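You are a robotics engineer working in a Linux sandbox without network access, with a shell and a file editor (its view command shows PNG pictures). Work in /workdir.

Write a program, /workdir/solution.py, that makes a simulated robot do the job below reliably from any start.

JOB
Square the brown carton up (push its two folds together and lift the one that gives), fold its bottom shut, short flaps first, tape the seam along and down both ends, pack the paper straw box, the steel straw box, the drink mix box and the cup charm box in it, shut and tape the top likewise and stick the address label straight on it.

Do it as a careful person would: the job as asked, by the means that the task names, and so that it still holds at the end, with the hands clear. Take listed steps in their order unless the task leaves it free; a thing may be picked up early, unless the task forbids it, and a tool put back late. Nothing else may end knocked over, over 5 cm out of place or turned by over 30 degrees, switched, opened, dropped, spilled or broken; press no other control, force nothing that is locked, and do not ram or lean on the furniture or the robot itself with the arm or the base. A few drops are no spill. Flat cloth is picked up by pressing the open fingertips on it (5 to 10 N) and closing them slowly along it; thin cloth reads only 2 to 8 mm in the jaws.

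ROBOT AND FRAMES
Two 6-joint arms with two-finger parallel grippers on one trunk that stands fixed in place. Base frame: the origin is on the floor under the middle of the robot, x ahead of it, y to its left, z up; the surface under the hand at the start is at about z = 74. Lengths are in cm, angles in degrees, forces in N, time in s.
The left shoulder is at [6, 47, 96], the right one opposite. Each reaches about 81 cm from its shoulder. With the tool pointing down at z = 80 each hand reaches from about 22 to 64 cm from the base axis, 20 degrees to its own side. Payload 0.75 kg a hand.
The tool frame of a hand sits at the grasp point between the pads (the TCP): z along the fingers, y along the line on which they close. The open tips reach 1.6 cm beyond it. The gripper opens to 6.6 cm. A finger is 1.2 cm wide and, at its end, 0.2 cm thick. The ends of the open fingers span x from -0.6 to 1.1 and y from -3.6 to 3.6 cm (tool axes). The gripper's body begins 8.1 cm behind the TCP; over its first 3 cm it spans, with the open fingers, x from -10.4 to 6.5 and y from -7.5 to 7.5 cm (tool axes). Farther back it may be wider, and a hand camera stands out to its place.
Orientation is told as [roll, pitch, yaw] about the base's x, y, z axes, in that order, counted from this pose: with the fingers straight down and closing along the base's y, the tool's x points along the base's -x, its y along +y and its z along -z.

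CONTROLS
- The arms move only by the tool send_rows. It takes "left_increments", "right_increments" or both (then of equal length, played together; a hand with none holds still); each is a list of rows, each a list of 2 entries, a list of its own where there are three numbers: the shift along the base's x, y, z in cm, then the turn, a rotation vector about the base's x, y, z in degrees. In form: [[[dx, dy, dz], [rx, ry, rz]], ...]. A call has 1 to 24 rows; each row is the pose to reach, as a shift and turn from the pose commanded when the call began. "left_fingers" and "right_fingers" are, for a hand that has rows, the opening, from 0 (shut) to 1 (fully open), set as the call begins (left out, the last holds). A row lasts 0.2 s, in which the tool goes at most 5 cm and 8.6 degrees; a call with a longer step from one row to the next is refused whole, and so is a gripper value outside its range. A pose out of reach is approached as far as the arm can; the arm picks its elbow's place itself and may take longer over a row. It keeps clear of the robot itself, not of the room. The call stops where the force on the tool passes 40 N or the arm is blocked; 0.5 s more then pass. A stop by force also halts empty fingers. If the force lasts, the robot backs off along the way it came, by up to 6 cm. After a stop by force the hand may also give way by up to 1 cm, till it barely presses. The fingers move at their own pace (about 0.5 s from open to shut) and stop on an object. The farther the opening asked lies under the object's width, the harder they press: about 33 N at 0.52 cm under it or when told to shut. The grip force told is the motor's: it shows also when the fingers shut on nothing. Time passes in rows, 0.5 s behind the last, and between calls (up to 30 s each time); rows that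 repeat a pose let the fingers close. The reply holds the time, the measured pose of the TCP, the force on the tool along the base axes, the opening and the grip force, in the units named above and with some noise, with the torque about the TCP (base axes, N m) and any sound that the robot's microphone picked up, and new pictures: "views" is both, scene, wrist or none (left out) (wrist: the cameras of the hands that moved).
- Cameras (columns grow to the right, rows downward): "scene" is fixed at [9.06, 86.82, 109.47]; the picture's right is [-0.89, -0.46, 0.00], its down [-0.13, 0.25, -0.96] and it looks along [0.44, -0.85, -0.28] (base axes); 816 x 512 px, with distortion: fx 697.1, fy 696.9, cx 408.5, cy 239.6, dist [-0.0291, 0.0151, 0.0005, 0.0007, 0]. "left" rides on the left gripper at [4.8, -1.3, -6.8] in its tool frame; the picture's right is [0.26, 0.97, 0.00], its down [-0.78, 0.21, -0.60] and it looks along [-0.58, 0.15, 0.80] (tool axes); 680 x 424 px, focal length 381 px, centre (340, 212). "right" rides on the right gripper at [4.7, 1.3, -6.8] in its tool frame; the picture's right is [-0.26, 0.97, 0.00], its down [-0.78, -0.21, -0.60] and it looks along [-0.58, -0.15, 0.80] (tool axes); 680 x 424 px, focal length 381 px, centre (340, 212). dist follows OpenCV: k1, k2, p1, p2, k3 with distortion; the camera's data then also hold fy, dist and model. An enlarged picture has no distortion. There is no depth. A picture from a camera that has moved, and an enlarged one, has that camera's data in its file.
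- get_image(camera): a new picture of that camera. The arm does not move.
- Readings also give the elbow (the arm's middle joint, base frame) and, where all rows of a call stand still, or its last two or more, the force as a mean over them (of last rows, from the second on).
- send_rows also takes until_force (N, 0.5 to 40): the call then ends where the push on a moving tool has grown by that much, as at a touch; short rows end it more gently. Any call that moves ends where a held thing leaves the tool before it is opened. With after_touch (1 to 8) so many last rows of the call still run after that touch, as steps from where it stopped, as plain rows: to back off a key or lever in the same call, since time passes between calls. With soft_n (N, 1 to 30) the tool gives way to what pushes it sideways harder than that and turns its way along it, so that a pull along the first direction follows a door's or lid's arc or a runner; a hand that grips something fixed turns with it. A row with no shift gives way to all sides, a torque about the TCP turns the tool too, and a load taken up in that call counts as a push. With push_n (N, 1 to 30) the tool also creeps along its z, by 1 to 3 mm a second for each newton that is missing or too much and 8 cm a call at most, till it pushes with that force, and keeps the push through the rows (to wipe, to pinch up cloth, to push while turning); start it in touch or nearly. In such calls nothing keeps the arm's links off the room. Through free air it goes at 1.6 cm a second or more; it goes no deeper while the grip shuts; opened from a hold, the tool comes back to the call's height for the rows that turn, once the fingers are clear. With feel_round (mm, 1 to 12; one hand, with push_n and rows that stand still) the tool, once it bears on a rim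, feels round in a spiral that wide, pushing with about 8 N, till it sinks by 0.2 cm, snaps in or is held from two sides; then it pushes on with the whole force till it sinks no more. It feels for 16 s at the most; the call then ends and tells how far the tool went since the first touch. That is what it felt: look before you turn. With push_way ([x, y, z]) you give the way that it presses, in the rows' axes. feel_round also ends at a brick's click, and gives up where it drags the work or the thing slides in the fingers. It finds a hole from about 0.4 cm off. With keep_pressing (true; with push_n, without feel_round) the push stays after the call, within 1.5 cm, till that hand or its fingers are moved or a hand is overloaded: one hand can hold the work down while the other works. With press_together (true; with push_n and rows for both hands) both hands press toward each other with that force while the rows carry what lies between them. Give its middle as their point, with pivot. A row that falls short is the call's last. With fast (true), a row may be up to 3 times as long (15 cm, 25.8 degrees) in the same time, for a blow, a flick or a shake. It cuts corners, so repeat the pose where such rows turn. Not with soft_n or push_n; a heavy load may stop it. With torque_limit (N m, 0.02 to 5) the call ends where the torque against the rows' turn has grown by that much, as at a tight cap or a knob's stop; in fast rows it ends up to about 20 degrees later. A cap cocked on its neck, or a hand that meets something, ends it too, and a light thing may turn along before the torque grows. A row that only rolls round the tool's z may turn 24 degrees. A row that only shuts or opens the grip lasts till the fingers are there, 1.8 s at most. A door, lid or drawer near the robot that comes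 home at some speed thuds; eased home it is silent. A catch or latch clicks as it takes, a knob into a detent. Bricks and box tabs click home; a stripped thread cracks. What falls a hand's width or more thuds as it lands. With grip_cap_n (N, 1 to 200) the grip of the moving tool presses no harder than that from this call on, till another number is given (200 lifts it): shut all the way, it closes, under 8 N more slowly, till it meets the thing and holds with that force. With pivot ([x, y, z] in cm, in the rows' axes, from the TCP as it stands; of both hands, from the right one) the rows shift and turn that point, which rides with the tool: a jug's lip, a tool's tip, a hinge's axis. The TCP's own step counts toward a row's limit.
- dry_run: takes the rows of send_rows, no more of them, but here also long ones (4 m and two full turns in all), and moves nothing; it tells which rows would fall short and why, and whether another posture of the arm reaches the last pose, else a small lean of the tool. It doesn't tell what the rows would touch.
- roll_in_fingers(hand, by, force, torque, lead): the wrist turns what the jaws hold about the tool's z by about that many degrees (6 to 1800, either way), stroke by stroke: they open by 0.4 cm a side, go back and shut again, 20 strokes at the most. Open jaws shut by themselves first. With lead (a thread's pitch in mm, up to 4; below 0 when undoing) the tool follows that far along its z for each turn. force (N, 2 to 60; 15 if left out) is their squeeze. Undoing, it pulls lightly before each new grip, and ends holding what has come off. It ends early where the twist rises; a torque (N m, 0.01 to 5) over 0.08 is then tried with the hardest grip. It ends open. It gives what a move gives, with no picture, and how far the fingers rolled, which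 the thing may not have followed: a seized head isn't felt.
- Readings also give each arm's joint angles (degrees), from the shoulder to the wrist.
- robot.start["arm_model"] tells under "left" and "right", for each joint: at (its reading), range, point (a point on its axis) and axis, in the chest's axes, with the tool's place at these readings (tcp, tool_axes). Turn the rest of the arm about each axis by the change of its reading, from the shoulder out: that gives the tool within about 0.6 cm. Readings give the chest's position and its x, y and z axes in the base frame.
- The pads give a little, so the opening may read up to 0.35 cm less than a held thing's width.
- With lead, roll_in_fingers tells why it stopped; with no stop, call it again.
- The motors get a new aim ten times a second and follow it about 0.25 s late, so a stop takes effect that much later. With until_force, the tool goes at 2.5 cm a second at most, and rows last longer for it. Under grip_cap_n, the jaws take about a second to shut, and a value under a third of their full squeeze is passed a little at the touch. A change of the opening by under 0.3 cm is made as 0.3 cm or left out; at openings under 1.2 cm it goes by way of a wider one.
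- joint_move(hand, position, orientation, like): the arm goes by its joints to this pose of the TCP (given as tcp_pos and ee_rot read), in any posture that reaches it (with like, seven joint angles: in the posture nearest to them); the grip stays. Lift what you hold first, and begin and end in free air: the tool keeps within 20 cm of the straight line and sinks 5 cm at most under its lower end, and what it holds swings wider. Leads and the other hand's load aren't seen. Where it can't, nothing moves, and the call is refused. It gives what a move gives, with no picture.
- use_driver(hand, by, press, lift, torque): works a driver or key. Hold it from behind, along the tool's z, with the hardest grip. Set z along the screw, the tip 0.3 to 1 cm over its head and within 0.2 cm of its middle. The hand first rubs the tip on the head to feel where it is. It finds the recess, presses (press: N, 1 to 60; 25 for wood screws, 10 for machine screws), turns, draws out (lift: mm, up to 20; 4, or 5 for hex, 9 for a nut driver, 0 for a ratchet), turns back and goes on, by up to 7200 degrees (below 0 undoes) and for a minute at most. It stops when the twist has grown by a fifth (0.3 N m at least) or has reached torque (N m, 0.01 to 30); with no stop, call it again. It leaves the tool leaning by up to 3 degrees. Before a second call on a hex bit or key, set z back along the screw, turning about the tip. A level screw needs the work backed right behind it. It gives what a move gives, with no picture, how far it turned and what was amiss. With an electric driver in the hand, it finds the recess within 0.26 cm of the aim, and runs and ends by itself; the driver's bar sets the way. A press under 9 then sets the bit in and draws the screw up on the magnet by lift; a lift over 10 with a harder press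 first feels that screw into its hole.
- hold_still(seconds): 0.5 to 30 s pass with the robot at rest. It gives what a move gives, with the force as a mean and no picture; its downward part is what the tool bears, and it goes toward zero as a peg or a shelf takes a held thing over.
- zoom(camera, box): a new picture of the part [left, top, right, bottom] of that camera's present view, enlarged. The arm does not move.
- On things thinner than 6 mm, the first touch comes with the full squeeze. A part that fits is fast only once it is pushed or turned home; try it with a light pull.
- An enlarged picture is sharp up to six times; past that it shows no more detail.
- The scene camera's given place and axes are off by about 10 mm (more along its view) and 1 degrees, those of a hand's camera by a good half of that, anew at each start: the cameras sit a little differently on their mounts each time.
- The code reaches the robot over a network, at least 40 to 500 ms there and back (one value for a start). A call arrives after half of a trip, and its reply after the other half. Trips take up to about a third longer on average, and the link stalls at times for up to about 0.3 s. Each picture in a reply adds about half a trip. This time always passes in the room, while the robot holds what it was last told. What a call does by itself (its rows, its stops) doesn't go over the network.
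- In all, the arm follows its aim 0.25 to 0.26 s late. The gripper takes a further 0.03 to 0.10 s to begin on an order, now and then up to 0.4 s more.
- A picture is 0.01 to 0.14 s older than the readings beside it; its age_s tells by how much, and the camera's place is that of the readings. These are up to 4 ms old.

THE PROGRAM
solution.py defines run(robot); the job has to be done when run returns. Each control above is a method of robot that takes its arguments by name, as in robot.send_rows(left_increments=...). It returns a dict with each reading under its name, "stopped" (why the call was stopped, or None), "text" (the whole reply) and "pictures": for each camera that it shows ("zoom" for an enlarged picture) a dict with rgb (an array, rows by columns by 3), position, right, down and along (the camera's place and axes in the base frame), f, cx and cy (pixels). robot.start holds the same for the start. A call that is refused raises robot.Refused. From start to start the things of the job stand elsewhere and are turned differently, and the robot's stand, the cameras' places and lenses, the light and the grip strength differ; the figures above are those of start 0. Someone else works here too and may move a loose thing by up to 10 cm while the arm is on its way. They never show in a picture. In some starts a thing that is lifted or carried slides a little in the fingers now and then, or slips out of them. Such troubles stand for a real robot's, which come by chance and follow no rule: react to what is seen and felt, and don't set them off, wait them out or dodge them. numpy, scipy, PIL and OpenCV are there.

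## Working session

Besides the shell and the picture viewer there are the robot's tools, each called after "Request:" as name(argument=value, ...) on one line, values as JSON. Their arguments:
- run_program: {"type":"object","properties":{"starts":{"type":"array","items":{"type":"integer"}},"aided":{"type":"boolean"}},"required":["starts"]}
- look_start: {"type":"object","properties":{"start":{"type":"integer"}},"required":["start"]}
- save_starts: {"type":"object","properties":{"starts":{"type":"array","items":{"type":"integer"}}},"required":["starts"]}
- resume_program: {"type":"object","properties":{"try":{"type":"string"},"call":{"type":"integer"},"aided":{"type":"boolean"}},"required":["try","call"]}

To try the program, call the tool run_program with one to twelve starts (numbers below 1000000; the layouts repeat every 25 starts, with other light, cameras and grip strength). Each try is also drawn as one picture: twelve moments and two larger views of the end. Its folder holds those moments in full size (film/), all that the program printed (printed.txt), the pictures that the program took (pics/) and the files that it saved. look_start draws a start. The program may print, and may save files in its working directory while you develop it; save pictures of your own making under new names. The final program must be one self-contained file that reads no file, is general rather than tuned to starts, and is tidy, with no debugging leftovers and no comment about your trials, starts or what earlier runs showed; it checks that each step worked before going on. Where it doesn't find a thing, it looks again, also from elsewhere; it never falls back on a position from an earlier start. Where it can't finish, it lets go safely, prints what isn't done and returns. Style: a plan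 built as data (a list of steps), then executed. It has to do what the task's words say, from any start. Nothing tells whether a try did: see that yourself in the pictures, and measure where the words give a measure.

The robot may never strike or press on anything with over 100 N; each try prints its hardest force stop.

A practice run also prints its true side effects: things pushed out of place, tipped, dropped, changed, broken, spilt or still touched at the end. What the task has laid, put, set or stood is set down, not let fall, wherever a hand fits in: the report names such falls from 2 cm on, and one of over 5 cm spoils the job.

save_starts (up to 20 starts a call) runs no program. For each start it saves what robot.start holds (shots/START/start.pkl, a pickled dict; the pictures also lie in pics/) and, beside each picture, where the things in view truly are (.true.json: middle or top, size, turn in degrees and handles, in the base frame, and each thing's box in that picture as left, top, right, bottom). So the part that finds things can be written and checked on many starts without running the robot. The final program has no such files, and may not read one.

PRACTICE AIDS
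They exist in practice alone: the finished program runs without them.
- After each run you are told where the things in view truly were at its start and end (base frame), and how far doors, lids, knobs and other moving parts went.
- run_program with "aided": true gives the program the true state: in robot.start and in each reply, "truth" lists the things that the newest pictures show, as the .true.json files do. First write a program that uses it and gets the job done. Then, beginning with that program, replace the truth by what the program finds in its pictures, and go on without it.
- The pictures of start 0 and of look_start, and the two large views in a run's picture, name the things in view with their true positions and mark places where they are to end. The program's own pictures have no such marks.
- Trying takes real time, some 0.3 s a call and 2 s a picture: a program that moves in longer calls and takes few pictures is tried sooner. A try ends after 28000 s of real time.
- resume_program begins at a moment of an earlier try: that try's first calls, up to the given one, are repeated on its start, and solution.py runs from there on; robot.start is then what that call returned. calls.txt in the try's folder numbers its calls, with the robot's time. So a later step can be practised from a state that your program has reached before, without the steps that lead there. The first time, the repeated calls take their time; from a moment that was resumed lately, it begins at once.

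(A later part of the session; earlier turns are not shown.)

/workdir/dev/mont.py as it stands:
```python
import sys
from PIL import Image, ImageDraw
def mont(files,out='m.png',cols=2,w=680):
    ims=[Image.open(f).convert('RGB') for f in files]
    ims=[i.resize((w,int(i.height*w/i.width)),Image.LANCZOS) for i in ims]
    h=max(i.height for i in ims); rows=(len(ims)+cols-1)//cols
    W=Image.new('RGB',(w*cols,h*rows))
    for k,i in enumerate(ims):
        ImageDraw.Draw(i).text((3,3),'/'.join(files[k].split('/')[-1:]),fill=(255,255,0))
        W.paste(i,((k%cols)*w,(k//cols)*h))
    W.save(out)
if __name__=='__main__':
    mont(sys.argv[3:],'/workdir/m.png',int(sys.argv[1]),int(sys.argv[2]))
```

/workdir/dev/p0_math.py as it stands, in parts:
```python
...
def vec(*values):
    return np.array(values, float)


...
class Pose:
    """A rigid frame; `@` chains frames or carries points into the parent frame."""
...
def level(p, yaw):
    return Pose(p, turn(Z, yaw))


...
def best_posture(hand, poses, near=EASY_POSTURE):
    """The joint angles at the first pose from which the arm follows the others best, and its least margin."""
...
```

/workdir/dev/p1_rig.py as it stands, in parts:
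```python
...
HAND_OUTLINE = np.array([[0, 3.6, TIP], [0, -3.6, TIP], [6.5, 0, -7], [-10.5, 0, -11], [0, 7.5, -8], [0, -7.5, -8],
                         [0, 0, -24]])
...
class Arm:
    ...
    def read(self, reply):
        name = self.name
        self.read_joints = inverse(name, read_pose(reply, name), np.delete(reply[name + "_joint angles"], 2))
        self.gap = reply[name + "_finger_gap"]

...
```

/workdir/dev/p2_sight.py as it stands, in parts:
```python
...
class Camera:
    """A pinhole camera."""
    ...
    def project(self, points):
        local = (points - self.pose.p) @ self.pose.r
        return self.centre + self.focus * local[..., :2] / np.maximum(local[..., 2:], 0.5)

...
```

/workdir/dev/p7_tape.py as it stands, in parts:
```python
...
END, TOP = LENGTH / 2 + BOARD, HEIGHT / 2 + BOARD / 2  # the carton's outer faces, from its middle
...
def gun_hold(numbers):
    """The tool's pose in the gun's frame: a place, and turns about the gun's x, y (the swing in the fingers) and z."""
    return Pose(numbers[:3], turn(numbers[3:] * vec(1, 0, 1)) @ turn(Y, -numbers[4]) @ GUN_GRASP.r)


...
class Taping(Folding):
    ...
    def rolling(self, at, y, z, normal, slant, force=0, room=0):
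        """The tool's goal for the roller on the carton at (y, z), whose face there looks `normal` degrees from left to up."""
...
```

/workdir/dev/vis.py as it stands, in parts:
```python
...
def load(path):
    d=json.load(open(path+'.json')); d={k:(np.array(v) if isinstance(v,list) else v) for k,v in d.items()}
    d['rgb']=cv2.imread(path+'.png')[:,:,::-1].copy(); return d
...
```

```bash
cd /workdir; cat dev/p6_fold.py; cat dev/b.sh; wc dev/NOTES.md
```

```text
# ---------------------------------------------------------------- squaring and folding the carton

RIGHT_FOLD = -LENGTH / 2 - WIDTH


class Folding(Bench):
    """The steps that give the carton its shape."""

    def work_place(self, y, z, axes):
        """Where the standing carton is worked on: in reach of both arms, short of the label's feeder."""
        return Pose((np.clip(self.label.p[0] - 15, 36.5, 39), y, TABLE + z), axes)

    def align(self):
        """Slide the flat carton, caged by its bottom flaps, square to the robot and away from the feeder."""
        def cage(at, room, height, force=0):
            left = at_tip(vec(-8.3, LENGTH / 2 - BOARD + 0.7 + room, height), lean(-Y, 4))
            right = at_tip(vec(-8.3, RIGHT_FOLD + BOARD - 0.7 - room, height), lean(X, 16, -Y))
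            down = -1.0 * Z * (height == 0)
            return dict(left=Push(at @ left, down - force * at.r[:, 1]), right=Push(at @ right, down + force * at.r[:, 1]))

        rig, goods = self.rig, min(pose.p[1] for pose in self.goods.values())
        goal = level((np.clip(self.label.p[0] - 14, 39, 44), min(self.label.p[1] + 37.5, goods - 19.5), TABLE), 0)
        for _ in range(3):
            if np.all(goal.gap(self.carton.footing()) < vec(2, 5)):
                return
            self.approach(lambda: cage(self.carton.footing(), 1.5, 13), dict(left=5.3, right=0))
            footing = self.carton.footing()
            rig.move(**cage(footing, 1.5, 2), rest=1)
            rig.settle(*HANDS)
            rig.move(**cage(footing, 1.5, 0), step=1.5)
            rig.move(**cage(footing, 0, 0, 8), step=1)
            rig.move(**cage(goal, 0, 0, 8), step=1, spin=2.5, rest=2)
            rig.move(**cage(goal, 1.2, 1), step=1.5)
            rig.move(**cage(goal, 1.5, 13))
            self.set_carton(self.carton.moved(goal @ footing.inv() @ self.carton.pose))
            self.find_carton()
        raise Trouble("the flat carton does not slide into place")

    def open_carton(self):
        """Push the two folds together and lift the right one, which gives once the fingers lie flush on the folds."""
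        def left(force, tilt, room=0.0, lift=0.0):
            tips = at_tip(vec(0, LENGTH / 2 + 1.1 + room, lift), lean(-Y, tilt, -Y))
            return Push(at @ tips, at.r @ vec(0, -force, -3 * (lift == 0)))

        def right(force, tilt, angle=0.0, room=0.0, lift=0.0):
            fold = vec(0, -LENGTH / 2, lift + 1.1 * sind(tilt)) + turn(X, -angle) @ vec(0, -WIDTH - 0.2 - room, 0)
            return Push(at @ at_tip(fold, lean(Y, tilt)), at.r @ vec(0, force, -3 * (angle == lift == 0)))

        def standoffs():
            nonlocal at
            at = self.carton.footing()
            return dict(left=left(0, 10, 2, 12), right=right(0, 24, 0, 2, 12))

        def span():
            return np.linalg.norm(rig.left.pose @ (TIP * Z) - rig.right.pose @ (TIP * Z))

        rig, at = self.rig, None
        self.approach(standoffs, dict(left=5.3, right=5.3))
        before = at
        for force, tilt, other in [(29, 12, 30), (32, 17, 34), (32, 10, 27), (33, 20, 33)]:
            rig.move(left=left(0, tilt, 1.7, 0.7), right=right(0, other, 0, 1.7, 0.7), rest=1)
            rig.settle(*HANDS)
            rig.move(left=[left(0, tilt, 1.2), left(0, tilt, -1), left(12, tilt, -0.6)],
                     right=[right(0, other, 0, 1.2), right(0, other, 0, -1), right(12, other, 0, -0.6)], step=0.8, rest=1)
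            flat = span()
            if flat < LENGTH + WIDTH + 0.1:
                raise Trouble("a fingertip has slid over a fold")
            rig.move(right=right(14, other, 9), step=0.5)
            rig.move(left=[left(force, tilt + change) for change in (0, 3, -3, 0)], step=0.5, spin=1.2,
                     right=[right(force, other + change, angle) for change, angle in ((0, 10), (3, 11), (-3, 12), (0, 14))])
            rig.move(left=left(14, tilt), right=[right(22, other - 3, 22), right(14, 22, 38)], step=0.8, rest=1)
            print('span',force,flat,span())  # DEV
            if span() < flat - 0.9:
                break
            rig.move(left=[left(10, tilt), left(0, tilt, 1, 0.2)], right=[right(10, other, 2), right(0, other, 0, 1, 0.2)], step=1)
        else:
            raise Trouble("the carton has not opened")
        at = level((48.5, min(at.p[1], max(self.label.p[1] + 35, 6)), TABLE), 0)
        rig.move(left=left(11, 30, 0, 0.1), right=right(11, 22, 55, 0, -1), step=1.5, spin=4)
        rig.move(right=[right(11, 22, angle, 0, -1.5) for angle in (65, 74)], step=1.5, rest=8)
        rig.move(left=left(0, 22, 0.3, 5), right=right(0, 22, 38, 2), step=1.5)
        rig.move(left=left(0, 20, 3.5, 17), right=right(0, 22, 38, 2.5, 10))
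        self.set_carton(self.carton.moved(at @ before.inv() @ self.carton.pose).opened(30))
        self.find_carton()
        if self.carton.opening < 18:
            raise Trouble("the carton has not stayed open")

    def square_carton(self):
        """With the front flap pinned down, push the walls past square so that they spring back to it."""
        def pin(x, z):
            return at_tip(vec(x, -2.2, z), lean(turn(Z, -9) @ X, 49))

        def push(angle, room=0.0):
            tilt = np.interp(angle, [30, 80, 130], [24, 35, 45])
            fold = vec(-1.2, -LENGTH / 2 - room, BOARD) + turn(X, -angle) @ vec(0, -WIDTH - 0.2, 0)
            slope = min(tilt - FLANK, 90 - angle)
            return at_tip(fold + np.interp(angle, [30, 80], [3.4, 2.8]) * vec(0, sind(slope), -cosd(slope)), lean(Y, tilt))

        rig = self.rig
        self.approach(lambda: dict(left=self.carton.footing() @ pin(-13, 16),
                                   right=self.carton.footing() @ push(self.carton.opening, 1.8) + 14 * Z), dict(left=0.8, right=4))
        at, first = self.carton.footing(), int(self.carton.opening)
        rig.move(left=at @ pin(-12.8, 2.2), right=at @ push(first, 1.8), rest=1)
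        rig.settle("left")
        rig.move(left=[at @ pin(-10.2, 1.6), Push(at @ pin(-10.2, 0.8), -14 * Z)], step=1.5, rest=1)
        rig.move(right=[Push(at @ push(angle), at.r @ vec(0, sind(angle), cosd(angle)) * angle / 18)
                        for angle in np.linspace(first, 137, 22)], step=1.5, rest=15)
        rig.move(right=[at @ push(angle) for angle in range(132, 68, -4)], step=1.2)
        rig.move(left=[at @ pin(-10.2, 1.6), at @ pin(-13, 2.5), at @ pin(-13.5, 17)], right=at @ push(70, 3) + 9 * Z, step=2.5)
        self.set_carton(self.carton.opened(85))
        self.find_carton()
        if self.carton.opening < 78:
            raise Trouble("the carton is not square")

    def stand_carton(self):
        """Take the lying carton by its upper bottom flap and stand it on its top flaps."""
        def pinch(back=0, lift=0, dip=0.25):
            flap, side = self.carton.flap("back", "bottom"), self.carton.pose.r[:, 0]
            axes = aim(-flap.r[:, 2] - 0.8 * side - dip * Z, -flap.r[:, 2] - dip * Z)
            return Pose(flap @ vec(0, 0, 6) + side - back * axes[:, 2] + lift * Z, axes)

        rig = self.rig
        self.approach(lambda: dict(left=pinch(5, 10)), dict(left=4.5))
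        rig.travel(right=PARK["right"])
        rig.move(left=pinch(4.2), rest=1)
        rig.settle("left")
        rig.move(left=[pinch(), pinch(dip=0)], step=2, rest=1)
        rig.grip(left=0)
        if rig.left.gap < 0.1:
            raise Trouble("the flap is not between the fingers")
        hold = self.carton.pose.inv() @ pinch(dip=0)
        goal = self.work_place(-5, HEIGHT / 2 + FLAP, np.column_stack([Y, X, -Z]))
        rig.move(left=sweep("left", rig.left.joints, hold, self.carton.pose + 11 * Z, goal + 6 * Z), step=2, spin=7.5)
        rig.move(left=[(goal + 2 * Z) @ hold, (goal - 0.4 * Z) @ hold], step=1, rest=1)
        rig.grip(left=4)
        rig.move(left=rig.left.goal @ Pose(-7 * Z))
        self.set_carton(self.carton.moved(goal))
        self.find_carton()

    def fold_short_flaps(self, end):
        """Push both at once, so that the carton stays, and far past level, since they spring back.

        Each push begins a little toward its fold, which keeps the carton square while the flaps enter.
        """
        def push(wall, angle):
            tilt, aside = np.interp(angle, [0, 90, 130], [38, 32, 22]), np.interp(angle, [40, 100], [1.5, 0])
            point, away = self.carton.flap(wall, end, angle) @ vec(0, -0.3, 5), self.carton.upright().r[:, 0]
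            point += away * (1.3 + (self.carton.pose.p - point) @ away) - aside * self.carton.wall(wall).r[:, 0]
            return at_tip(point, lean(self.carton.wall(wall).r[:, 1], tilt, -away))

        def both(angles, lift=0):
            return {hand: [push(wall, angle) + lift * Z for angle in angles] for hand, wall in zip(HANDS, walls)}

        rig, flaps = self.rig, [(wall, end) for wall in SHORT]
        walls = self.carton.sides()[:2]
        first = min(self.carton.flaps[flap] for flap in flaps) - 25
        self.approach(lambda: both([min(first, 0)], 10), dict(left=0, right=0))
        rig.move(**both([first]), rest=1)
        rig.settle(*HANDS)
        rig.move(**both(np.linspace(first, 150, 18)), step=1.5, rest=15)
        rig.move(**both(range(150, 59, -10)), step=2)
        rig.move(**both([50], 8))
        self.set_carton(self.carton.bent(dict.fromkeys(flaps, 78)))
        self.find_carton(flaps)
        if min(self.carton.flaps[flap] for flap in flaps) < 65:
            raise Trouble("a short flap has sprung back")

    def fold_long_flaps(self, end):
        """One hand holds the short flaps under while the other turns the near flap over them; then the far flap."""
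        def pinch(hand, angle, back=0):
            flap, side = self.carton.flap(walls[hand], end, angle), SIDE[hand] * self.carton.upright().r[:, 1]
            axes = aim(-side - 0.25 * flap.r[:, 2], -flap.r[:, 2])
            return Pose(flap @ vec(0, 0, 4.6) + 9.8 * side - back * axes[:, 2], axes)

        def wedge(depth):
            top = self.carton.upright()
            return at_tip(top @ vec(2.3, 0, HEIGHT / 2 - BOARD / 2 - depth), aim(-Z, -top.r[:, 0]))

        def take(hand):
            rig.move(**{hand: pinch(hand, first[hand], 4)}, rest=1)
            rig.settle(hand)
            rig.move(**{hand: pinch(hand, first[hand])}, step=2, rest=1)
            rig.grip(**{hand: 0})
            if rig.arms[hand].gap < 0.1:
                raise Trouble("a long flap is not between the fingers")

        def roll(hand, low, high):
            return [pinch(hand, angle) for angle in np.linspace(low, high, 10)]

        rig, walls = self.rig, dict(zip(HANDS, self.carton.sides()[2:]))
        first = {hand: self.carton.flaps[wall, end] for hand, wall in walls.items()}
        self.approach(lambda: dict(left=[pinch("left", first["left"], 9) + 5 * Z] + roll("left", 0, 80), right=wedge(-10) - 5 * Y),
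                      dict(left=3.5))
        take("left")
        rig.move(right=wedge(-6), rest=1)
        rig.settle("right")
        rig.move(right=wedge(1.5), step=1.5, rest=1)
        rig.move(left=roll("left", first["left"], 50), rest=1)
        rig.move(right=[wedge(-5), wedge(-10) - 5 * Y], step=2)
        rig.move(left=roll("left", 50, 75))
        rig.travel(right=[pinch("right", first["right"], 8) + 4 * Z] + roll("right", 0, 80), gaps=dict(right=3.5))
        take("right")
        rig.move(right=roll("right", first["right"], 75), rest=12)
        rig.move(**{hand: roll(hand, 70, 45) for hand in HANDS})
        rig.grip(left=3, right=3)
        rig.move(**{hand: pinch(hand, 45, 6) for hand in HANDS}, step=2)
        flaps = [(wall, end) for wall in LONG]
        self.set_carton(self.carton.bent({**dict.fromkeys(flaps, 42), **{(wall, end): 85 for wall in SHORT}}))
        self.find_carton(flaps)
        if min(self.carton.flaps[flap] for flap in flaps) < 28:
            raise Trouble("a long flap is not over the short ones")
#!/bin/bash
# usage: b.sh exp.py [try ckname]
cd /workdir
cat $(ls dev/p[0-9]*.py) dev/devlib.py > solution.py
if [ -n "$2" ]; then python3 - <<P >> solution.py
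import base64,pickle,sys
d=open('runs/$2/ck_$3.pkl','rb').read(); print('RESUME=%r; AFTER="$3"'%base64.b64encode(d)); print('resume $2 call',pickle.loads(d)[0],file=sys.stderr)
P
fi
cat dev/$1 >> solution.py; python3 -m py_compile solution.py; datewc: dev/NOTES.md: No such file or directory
```

```bash
cd /workdir; python3 dev/mont.py 2 800 runs/083_start6/v0255_001_hold.jpg runs/083_start6/v0255_002_hold.jpg runs/083_start6/v0297_004_hold.jpg runs/083_start6/v0297_005_hold.jpg
```

```text
(no output)
```

View /workdir/m.png

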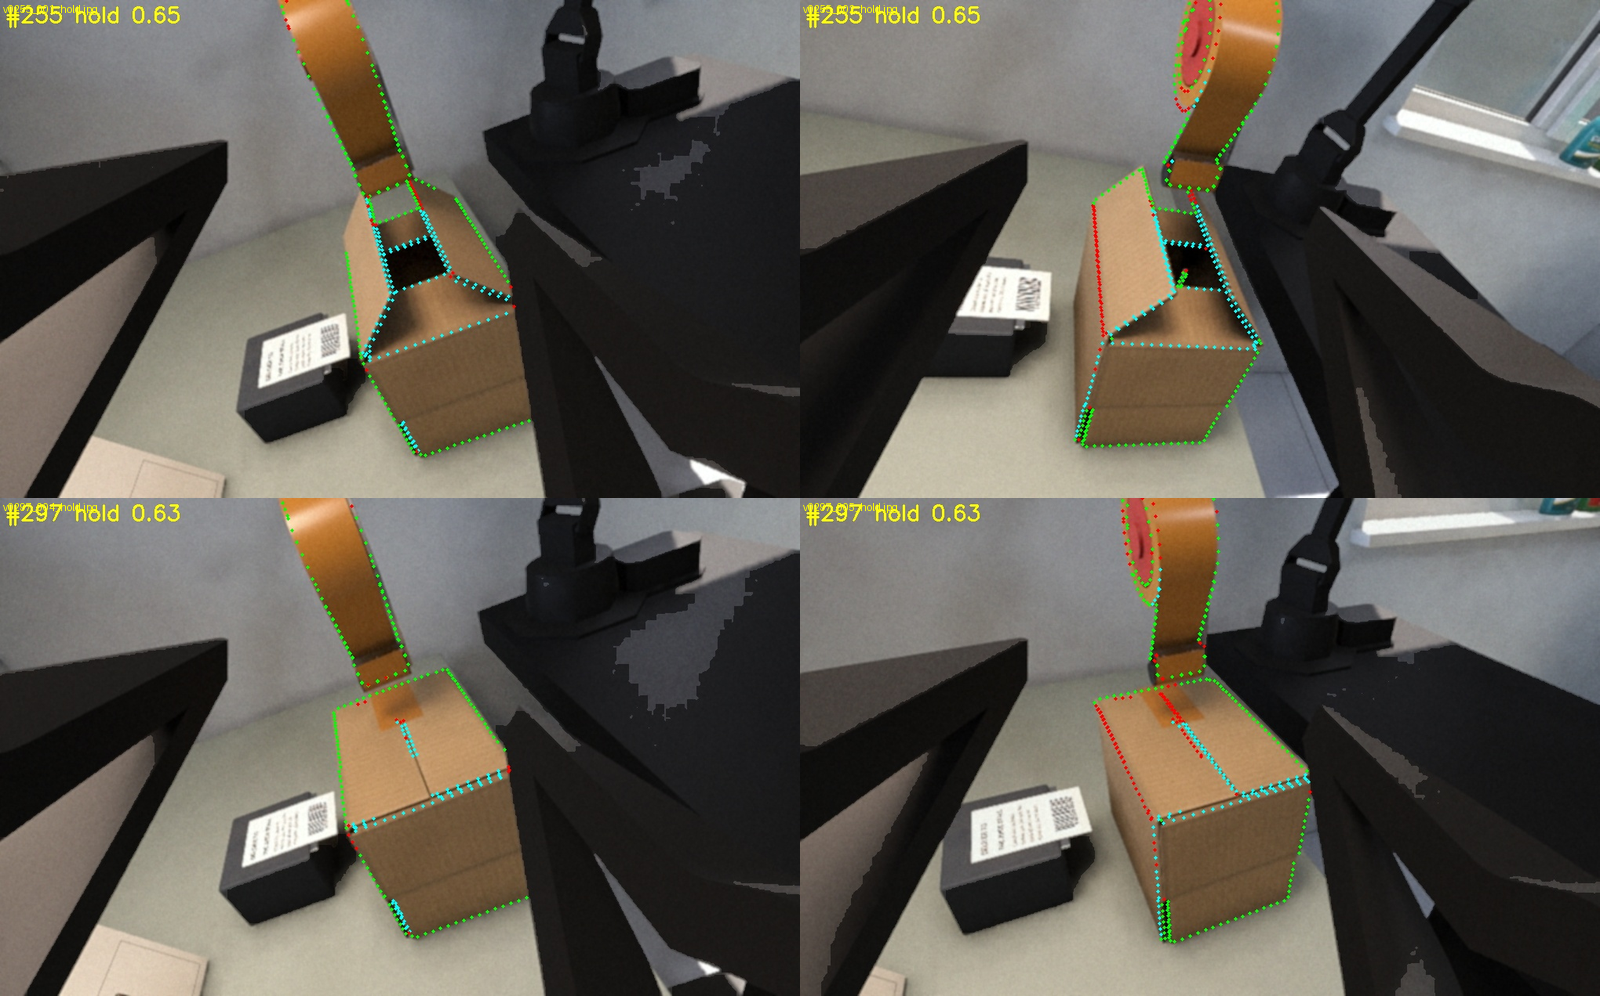

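```bash
cd /workdir; ls runs/083_start6/film; cat dev/s2.py | head -70; cat dev/sub.py
```

```text
00_410s.png
01_435s.png
02_459s.png
03_459s.png
04_485s.png
05_511s.png
06_538s.png
07_568s.png
08_603s.png
09_603s.png
10_637s.png
11_662s.png
# usage: s2.py beta 'plan as python' layouts...
exec(open('/workdir/dev/sim.py').read())
import io,contextlib
HOOK['beta']=float(sys.argv[1]); HOOK['carton']=True
B,Tp='bottom','top'
def stand(j,y=-5,bottom=(42,86,42,86)):
    j.set_carton(Carton(j.work_place(y,11.8,np.column_stack([Y,X,-Z])),90).bent({(w,B):a for w,a in zip(WALLS,bottom)}))
def filled(j,y=-5,top=(42,86,42,86)):
    j.set_carton(Carton(j.work_place(y,5.0,np.column_stack([Y,-X,Z])),90).bent({**{(w,B):90 for w in WALLS},**{(w,Tp):a for w,a in zip(WALLS,top)}}))
Job.stand=stand; Job.filled=filled
for s in map(int,sys.argv[3:]):
    b=io.StringIO()
    with contextlib.redirect_stdout(b): dry(s,eval(sys.argv[2]),lim=1.2)
    print(''.join(l for l in b.getvalue().splitlines(True) if not l.startswith(('span','  heard'))),end='')
def sub(f,a,b,n=1):
    f='/workdir/dev/'+f; s=open(f).read(); assert s.count(a)>=1,(f,a); open(f,'w').write(s.replace(a,b) if n==0 else s.replace(a,b,n))
def cut(f,a,b,new):
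    f='/workdir/dev/'+f; s=open(f).read(); i=s.index(a); j=s.index(b,i+len(a)) if b else len(s); open(f,'w').write(s[:i]+new+s[j:])
```

View /workdir/runs/083_start6/film.png

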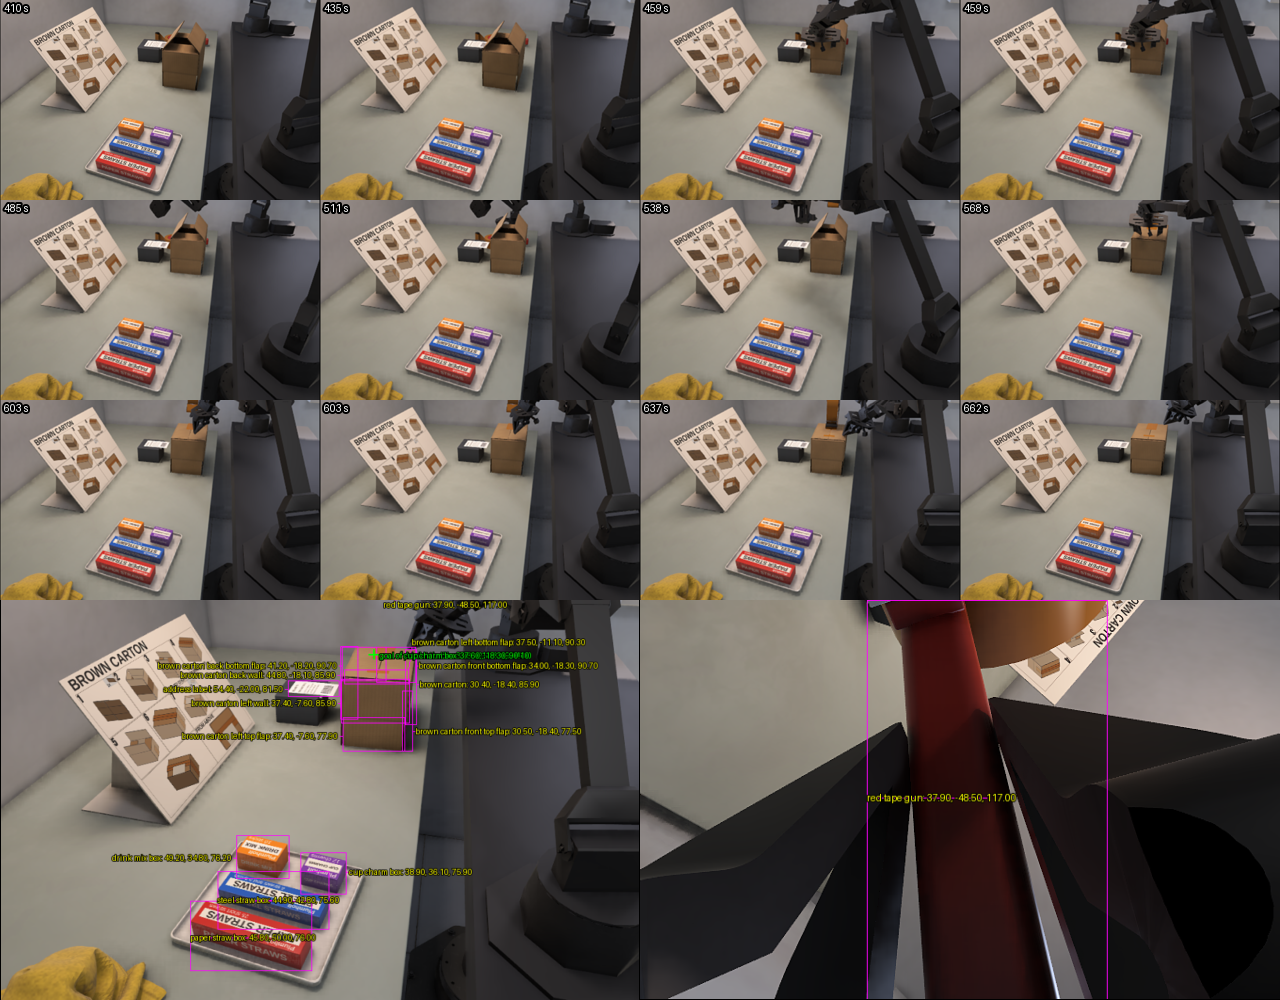

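```bash
cd /workdir; ls shots | head -40 | tr '\n' ' '; ls shots/6 shots/6/pics; grep -n "346\|345\|344" runs/083_start6/calls.txt | cut -c1-300; cat > /tmp/w.py <<'E'
import pickle,cv2,numpy as np
ims=[]
for s in [0,1,2,3,4,5,6,7,8]:
    d=pickle.load(open(f'shots/{s}/start.pkl','rb')); p=d['pictures']['scene']; im=p['rgb'][:,:,::-1].copy()
    def pr(P):
        q=np.array(P,float)-p['position']; z=q@p['along']; return (int(p['cx']+p['f']*(q@p['right'])/z),int(p['cy']+p['f']*(q@p['down'])/z))
    for y in (-60,-80,-100):
        cv2.line(im,pr((25,y,74)),pr((85,y,74)),(0,0,255),1)
    ims.append(cv2.resize(im[0:300,200:816],None,fx=.9,fy=.9))
cv2.imwrite('m.png',np.vstack([np.hstack(ims[i:i+3]) for i in (0,3,6)]))
E
python3 /tmp/w.py
```

```text
0 1 10 11 12 13 14 15 16 17 18 19 2 20 21 22 23 24 25 26 3 4 5 6 7 8 9 shots/6:
pics
start.pkl

shots/6/pics:
000_left.json
000_left.png
000_left.true.json
000_right.json
000_right.png
000_right.true.json
000_scene.json
000_scene.png
000_scene.true.json
172:172 344.0 s send_rows
173:173 345.0 s send_rows
174:174 346.8 s send_rows
344:344 657.8 s send_rows
345:345 660.2 s send_rows
346:346 661.6 s send_rows
```

View /workdir/m.png

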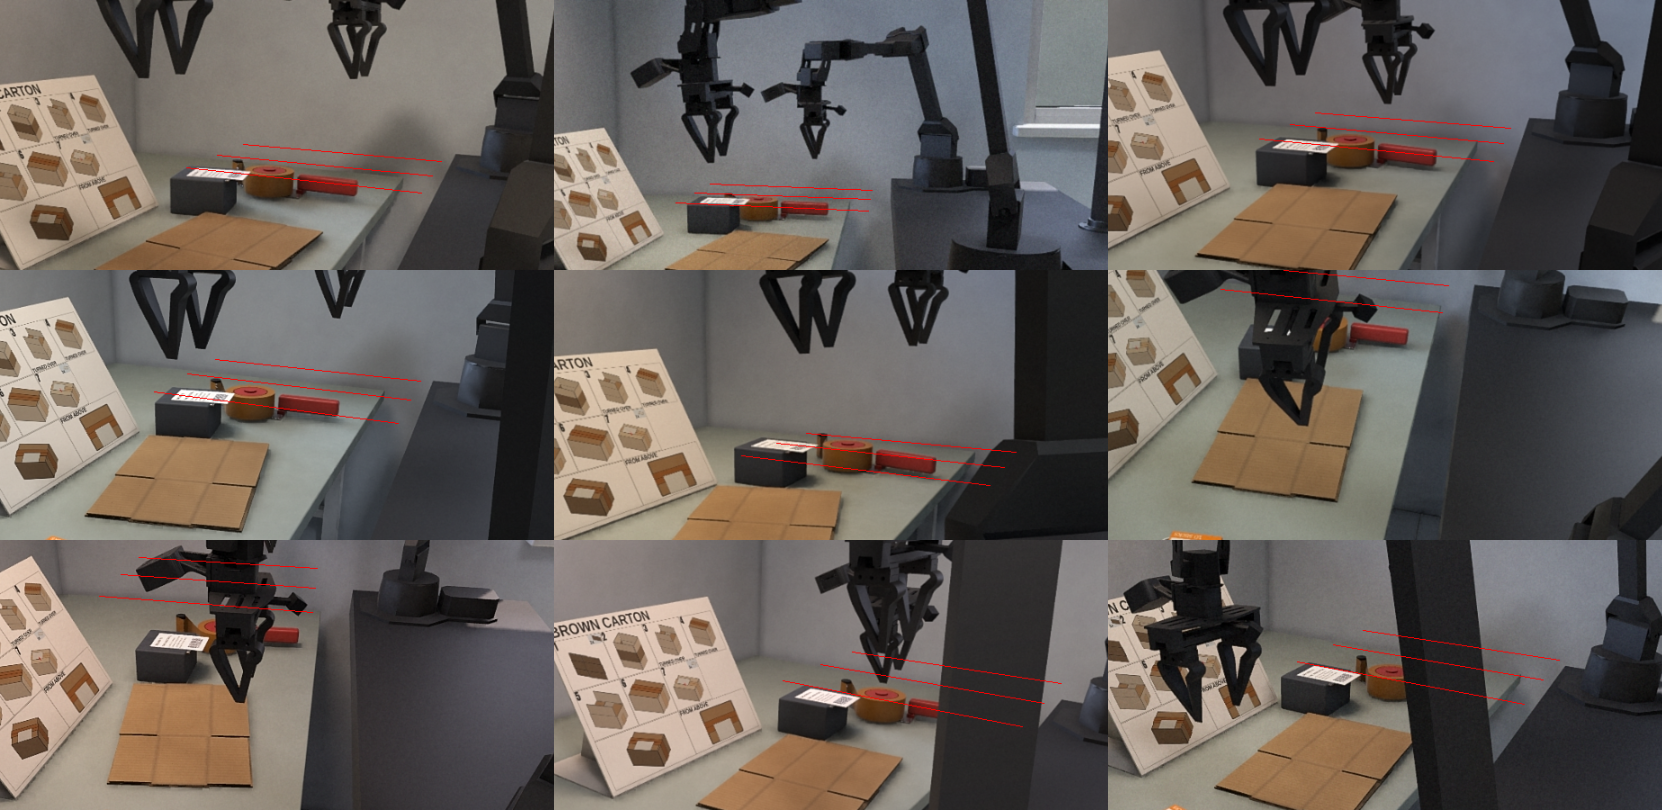

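```bash
cd /workdir; cat > /tmp/w.py <<'E'
import pickle,cv2,numpy as np,json,glob
src=''.join(open(f).read() for f in sorted(glob.glob('dev/p[0-9]*.py')))
exec(src); np.set_printoptions(precision=1,suppress=True)
vs,_,_=pickle.load(open('runs/083_start6/v0297_hold.pkl','rb'))
ims=[]
for png,p,r,w in vs:
    im=cv2.imdecode(png,1)[:,:,::-1].copy(); cam=Camera(Pose(p,r),381,vec(339.5,211.5))
    for y in (-70,-75,-80):
        a=cam.project(np.array([[25,y,74.],[85,y,74]])).astype(int); cv2.line(im,tuple(a[0]),tuple(a[1]),(0,0,255),1)
    ims.append(im)
cv2.imwrite('m.png',cv2.resize(np.hstack(ims),None,fx=1.2,fy=1.2))
class J(Taping):
    def __init__(s): s.hold=gun_hold(vec(-9.2,-1.5,-.9,0,112,0))
j=J(); at=level((37.9,-18.2,85.8),0)
for pt in [(-END,TOP+12,180,40,0,14),(-END,TOP+7,180,40,0,9),(-END,TOP+3,180,45,0,9),(-END,0,180,58,0,2),(-END,3.3,180,62,0,2.5),(-END,3.3,180,50,0,2.5)]:
    g=j.rolling(at,*pt); print(pt,g.p,g@vec(0,0,-20),(g@HAND_OUTLINE)[:,1].min(), best_posture('right',[g])[0])
for s in range(25):
    t={e['name']:e for e in json.load(open(f'shots/{s}/pics/000_scene.true.json'))} if 0 else None
E
python3 /tmp/w.py
```

```text
(-10.86, 16.98, 180, 40, 0, 14) [ 36.8 -56.7 122.8] [ 29.3 -69.1 136.5] -71.61479251256232 [-43.5  -3.9  74.1  50.2 112.3 -15.8]
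(-10.86, 11.98, 180, 40, 0, 9) [ 36.8 -51.7 117.8] [ 29.3 -64.1 131.5] -66.61479251256232 [-36.3 -12.5  93.1  47.4 100.2 -19.1]
(-10.86, 7.9799999999999995, 180, 45, 0, 9) [ 36.8 -53.3 112.6] [ 29.3 -67.  125.1] -69.7854416118964 [-40.7  -9.8 102.6  50.4  97.5 -28.6]
(-10.86, 0, 180, 58, 0, 2) [ 36.8 -50.2 101. ] [ 29.3 -66.5 109.9] -69.75589099006403 [-39.9  -1.5 124.3  59.9  87.5 -47.3]
(-10.86, 3.3, 180, 62, 0, 2.5) [ 36.8 -51.7 103. ] [ 29.3 -68.6 110.7] -71.99489094199033 [-42.8   0.  120.6  61.1  93.5 -45.1]
(-10.86, 3.3, 180, 50, 0, 2.5) [ 36.8 -48.4 106.6] [ 29.3 -63.2 117.8] -66.1945768170171 [-34.8 -11.8 118.8  55.3  86.9 -34.3]
```

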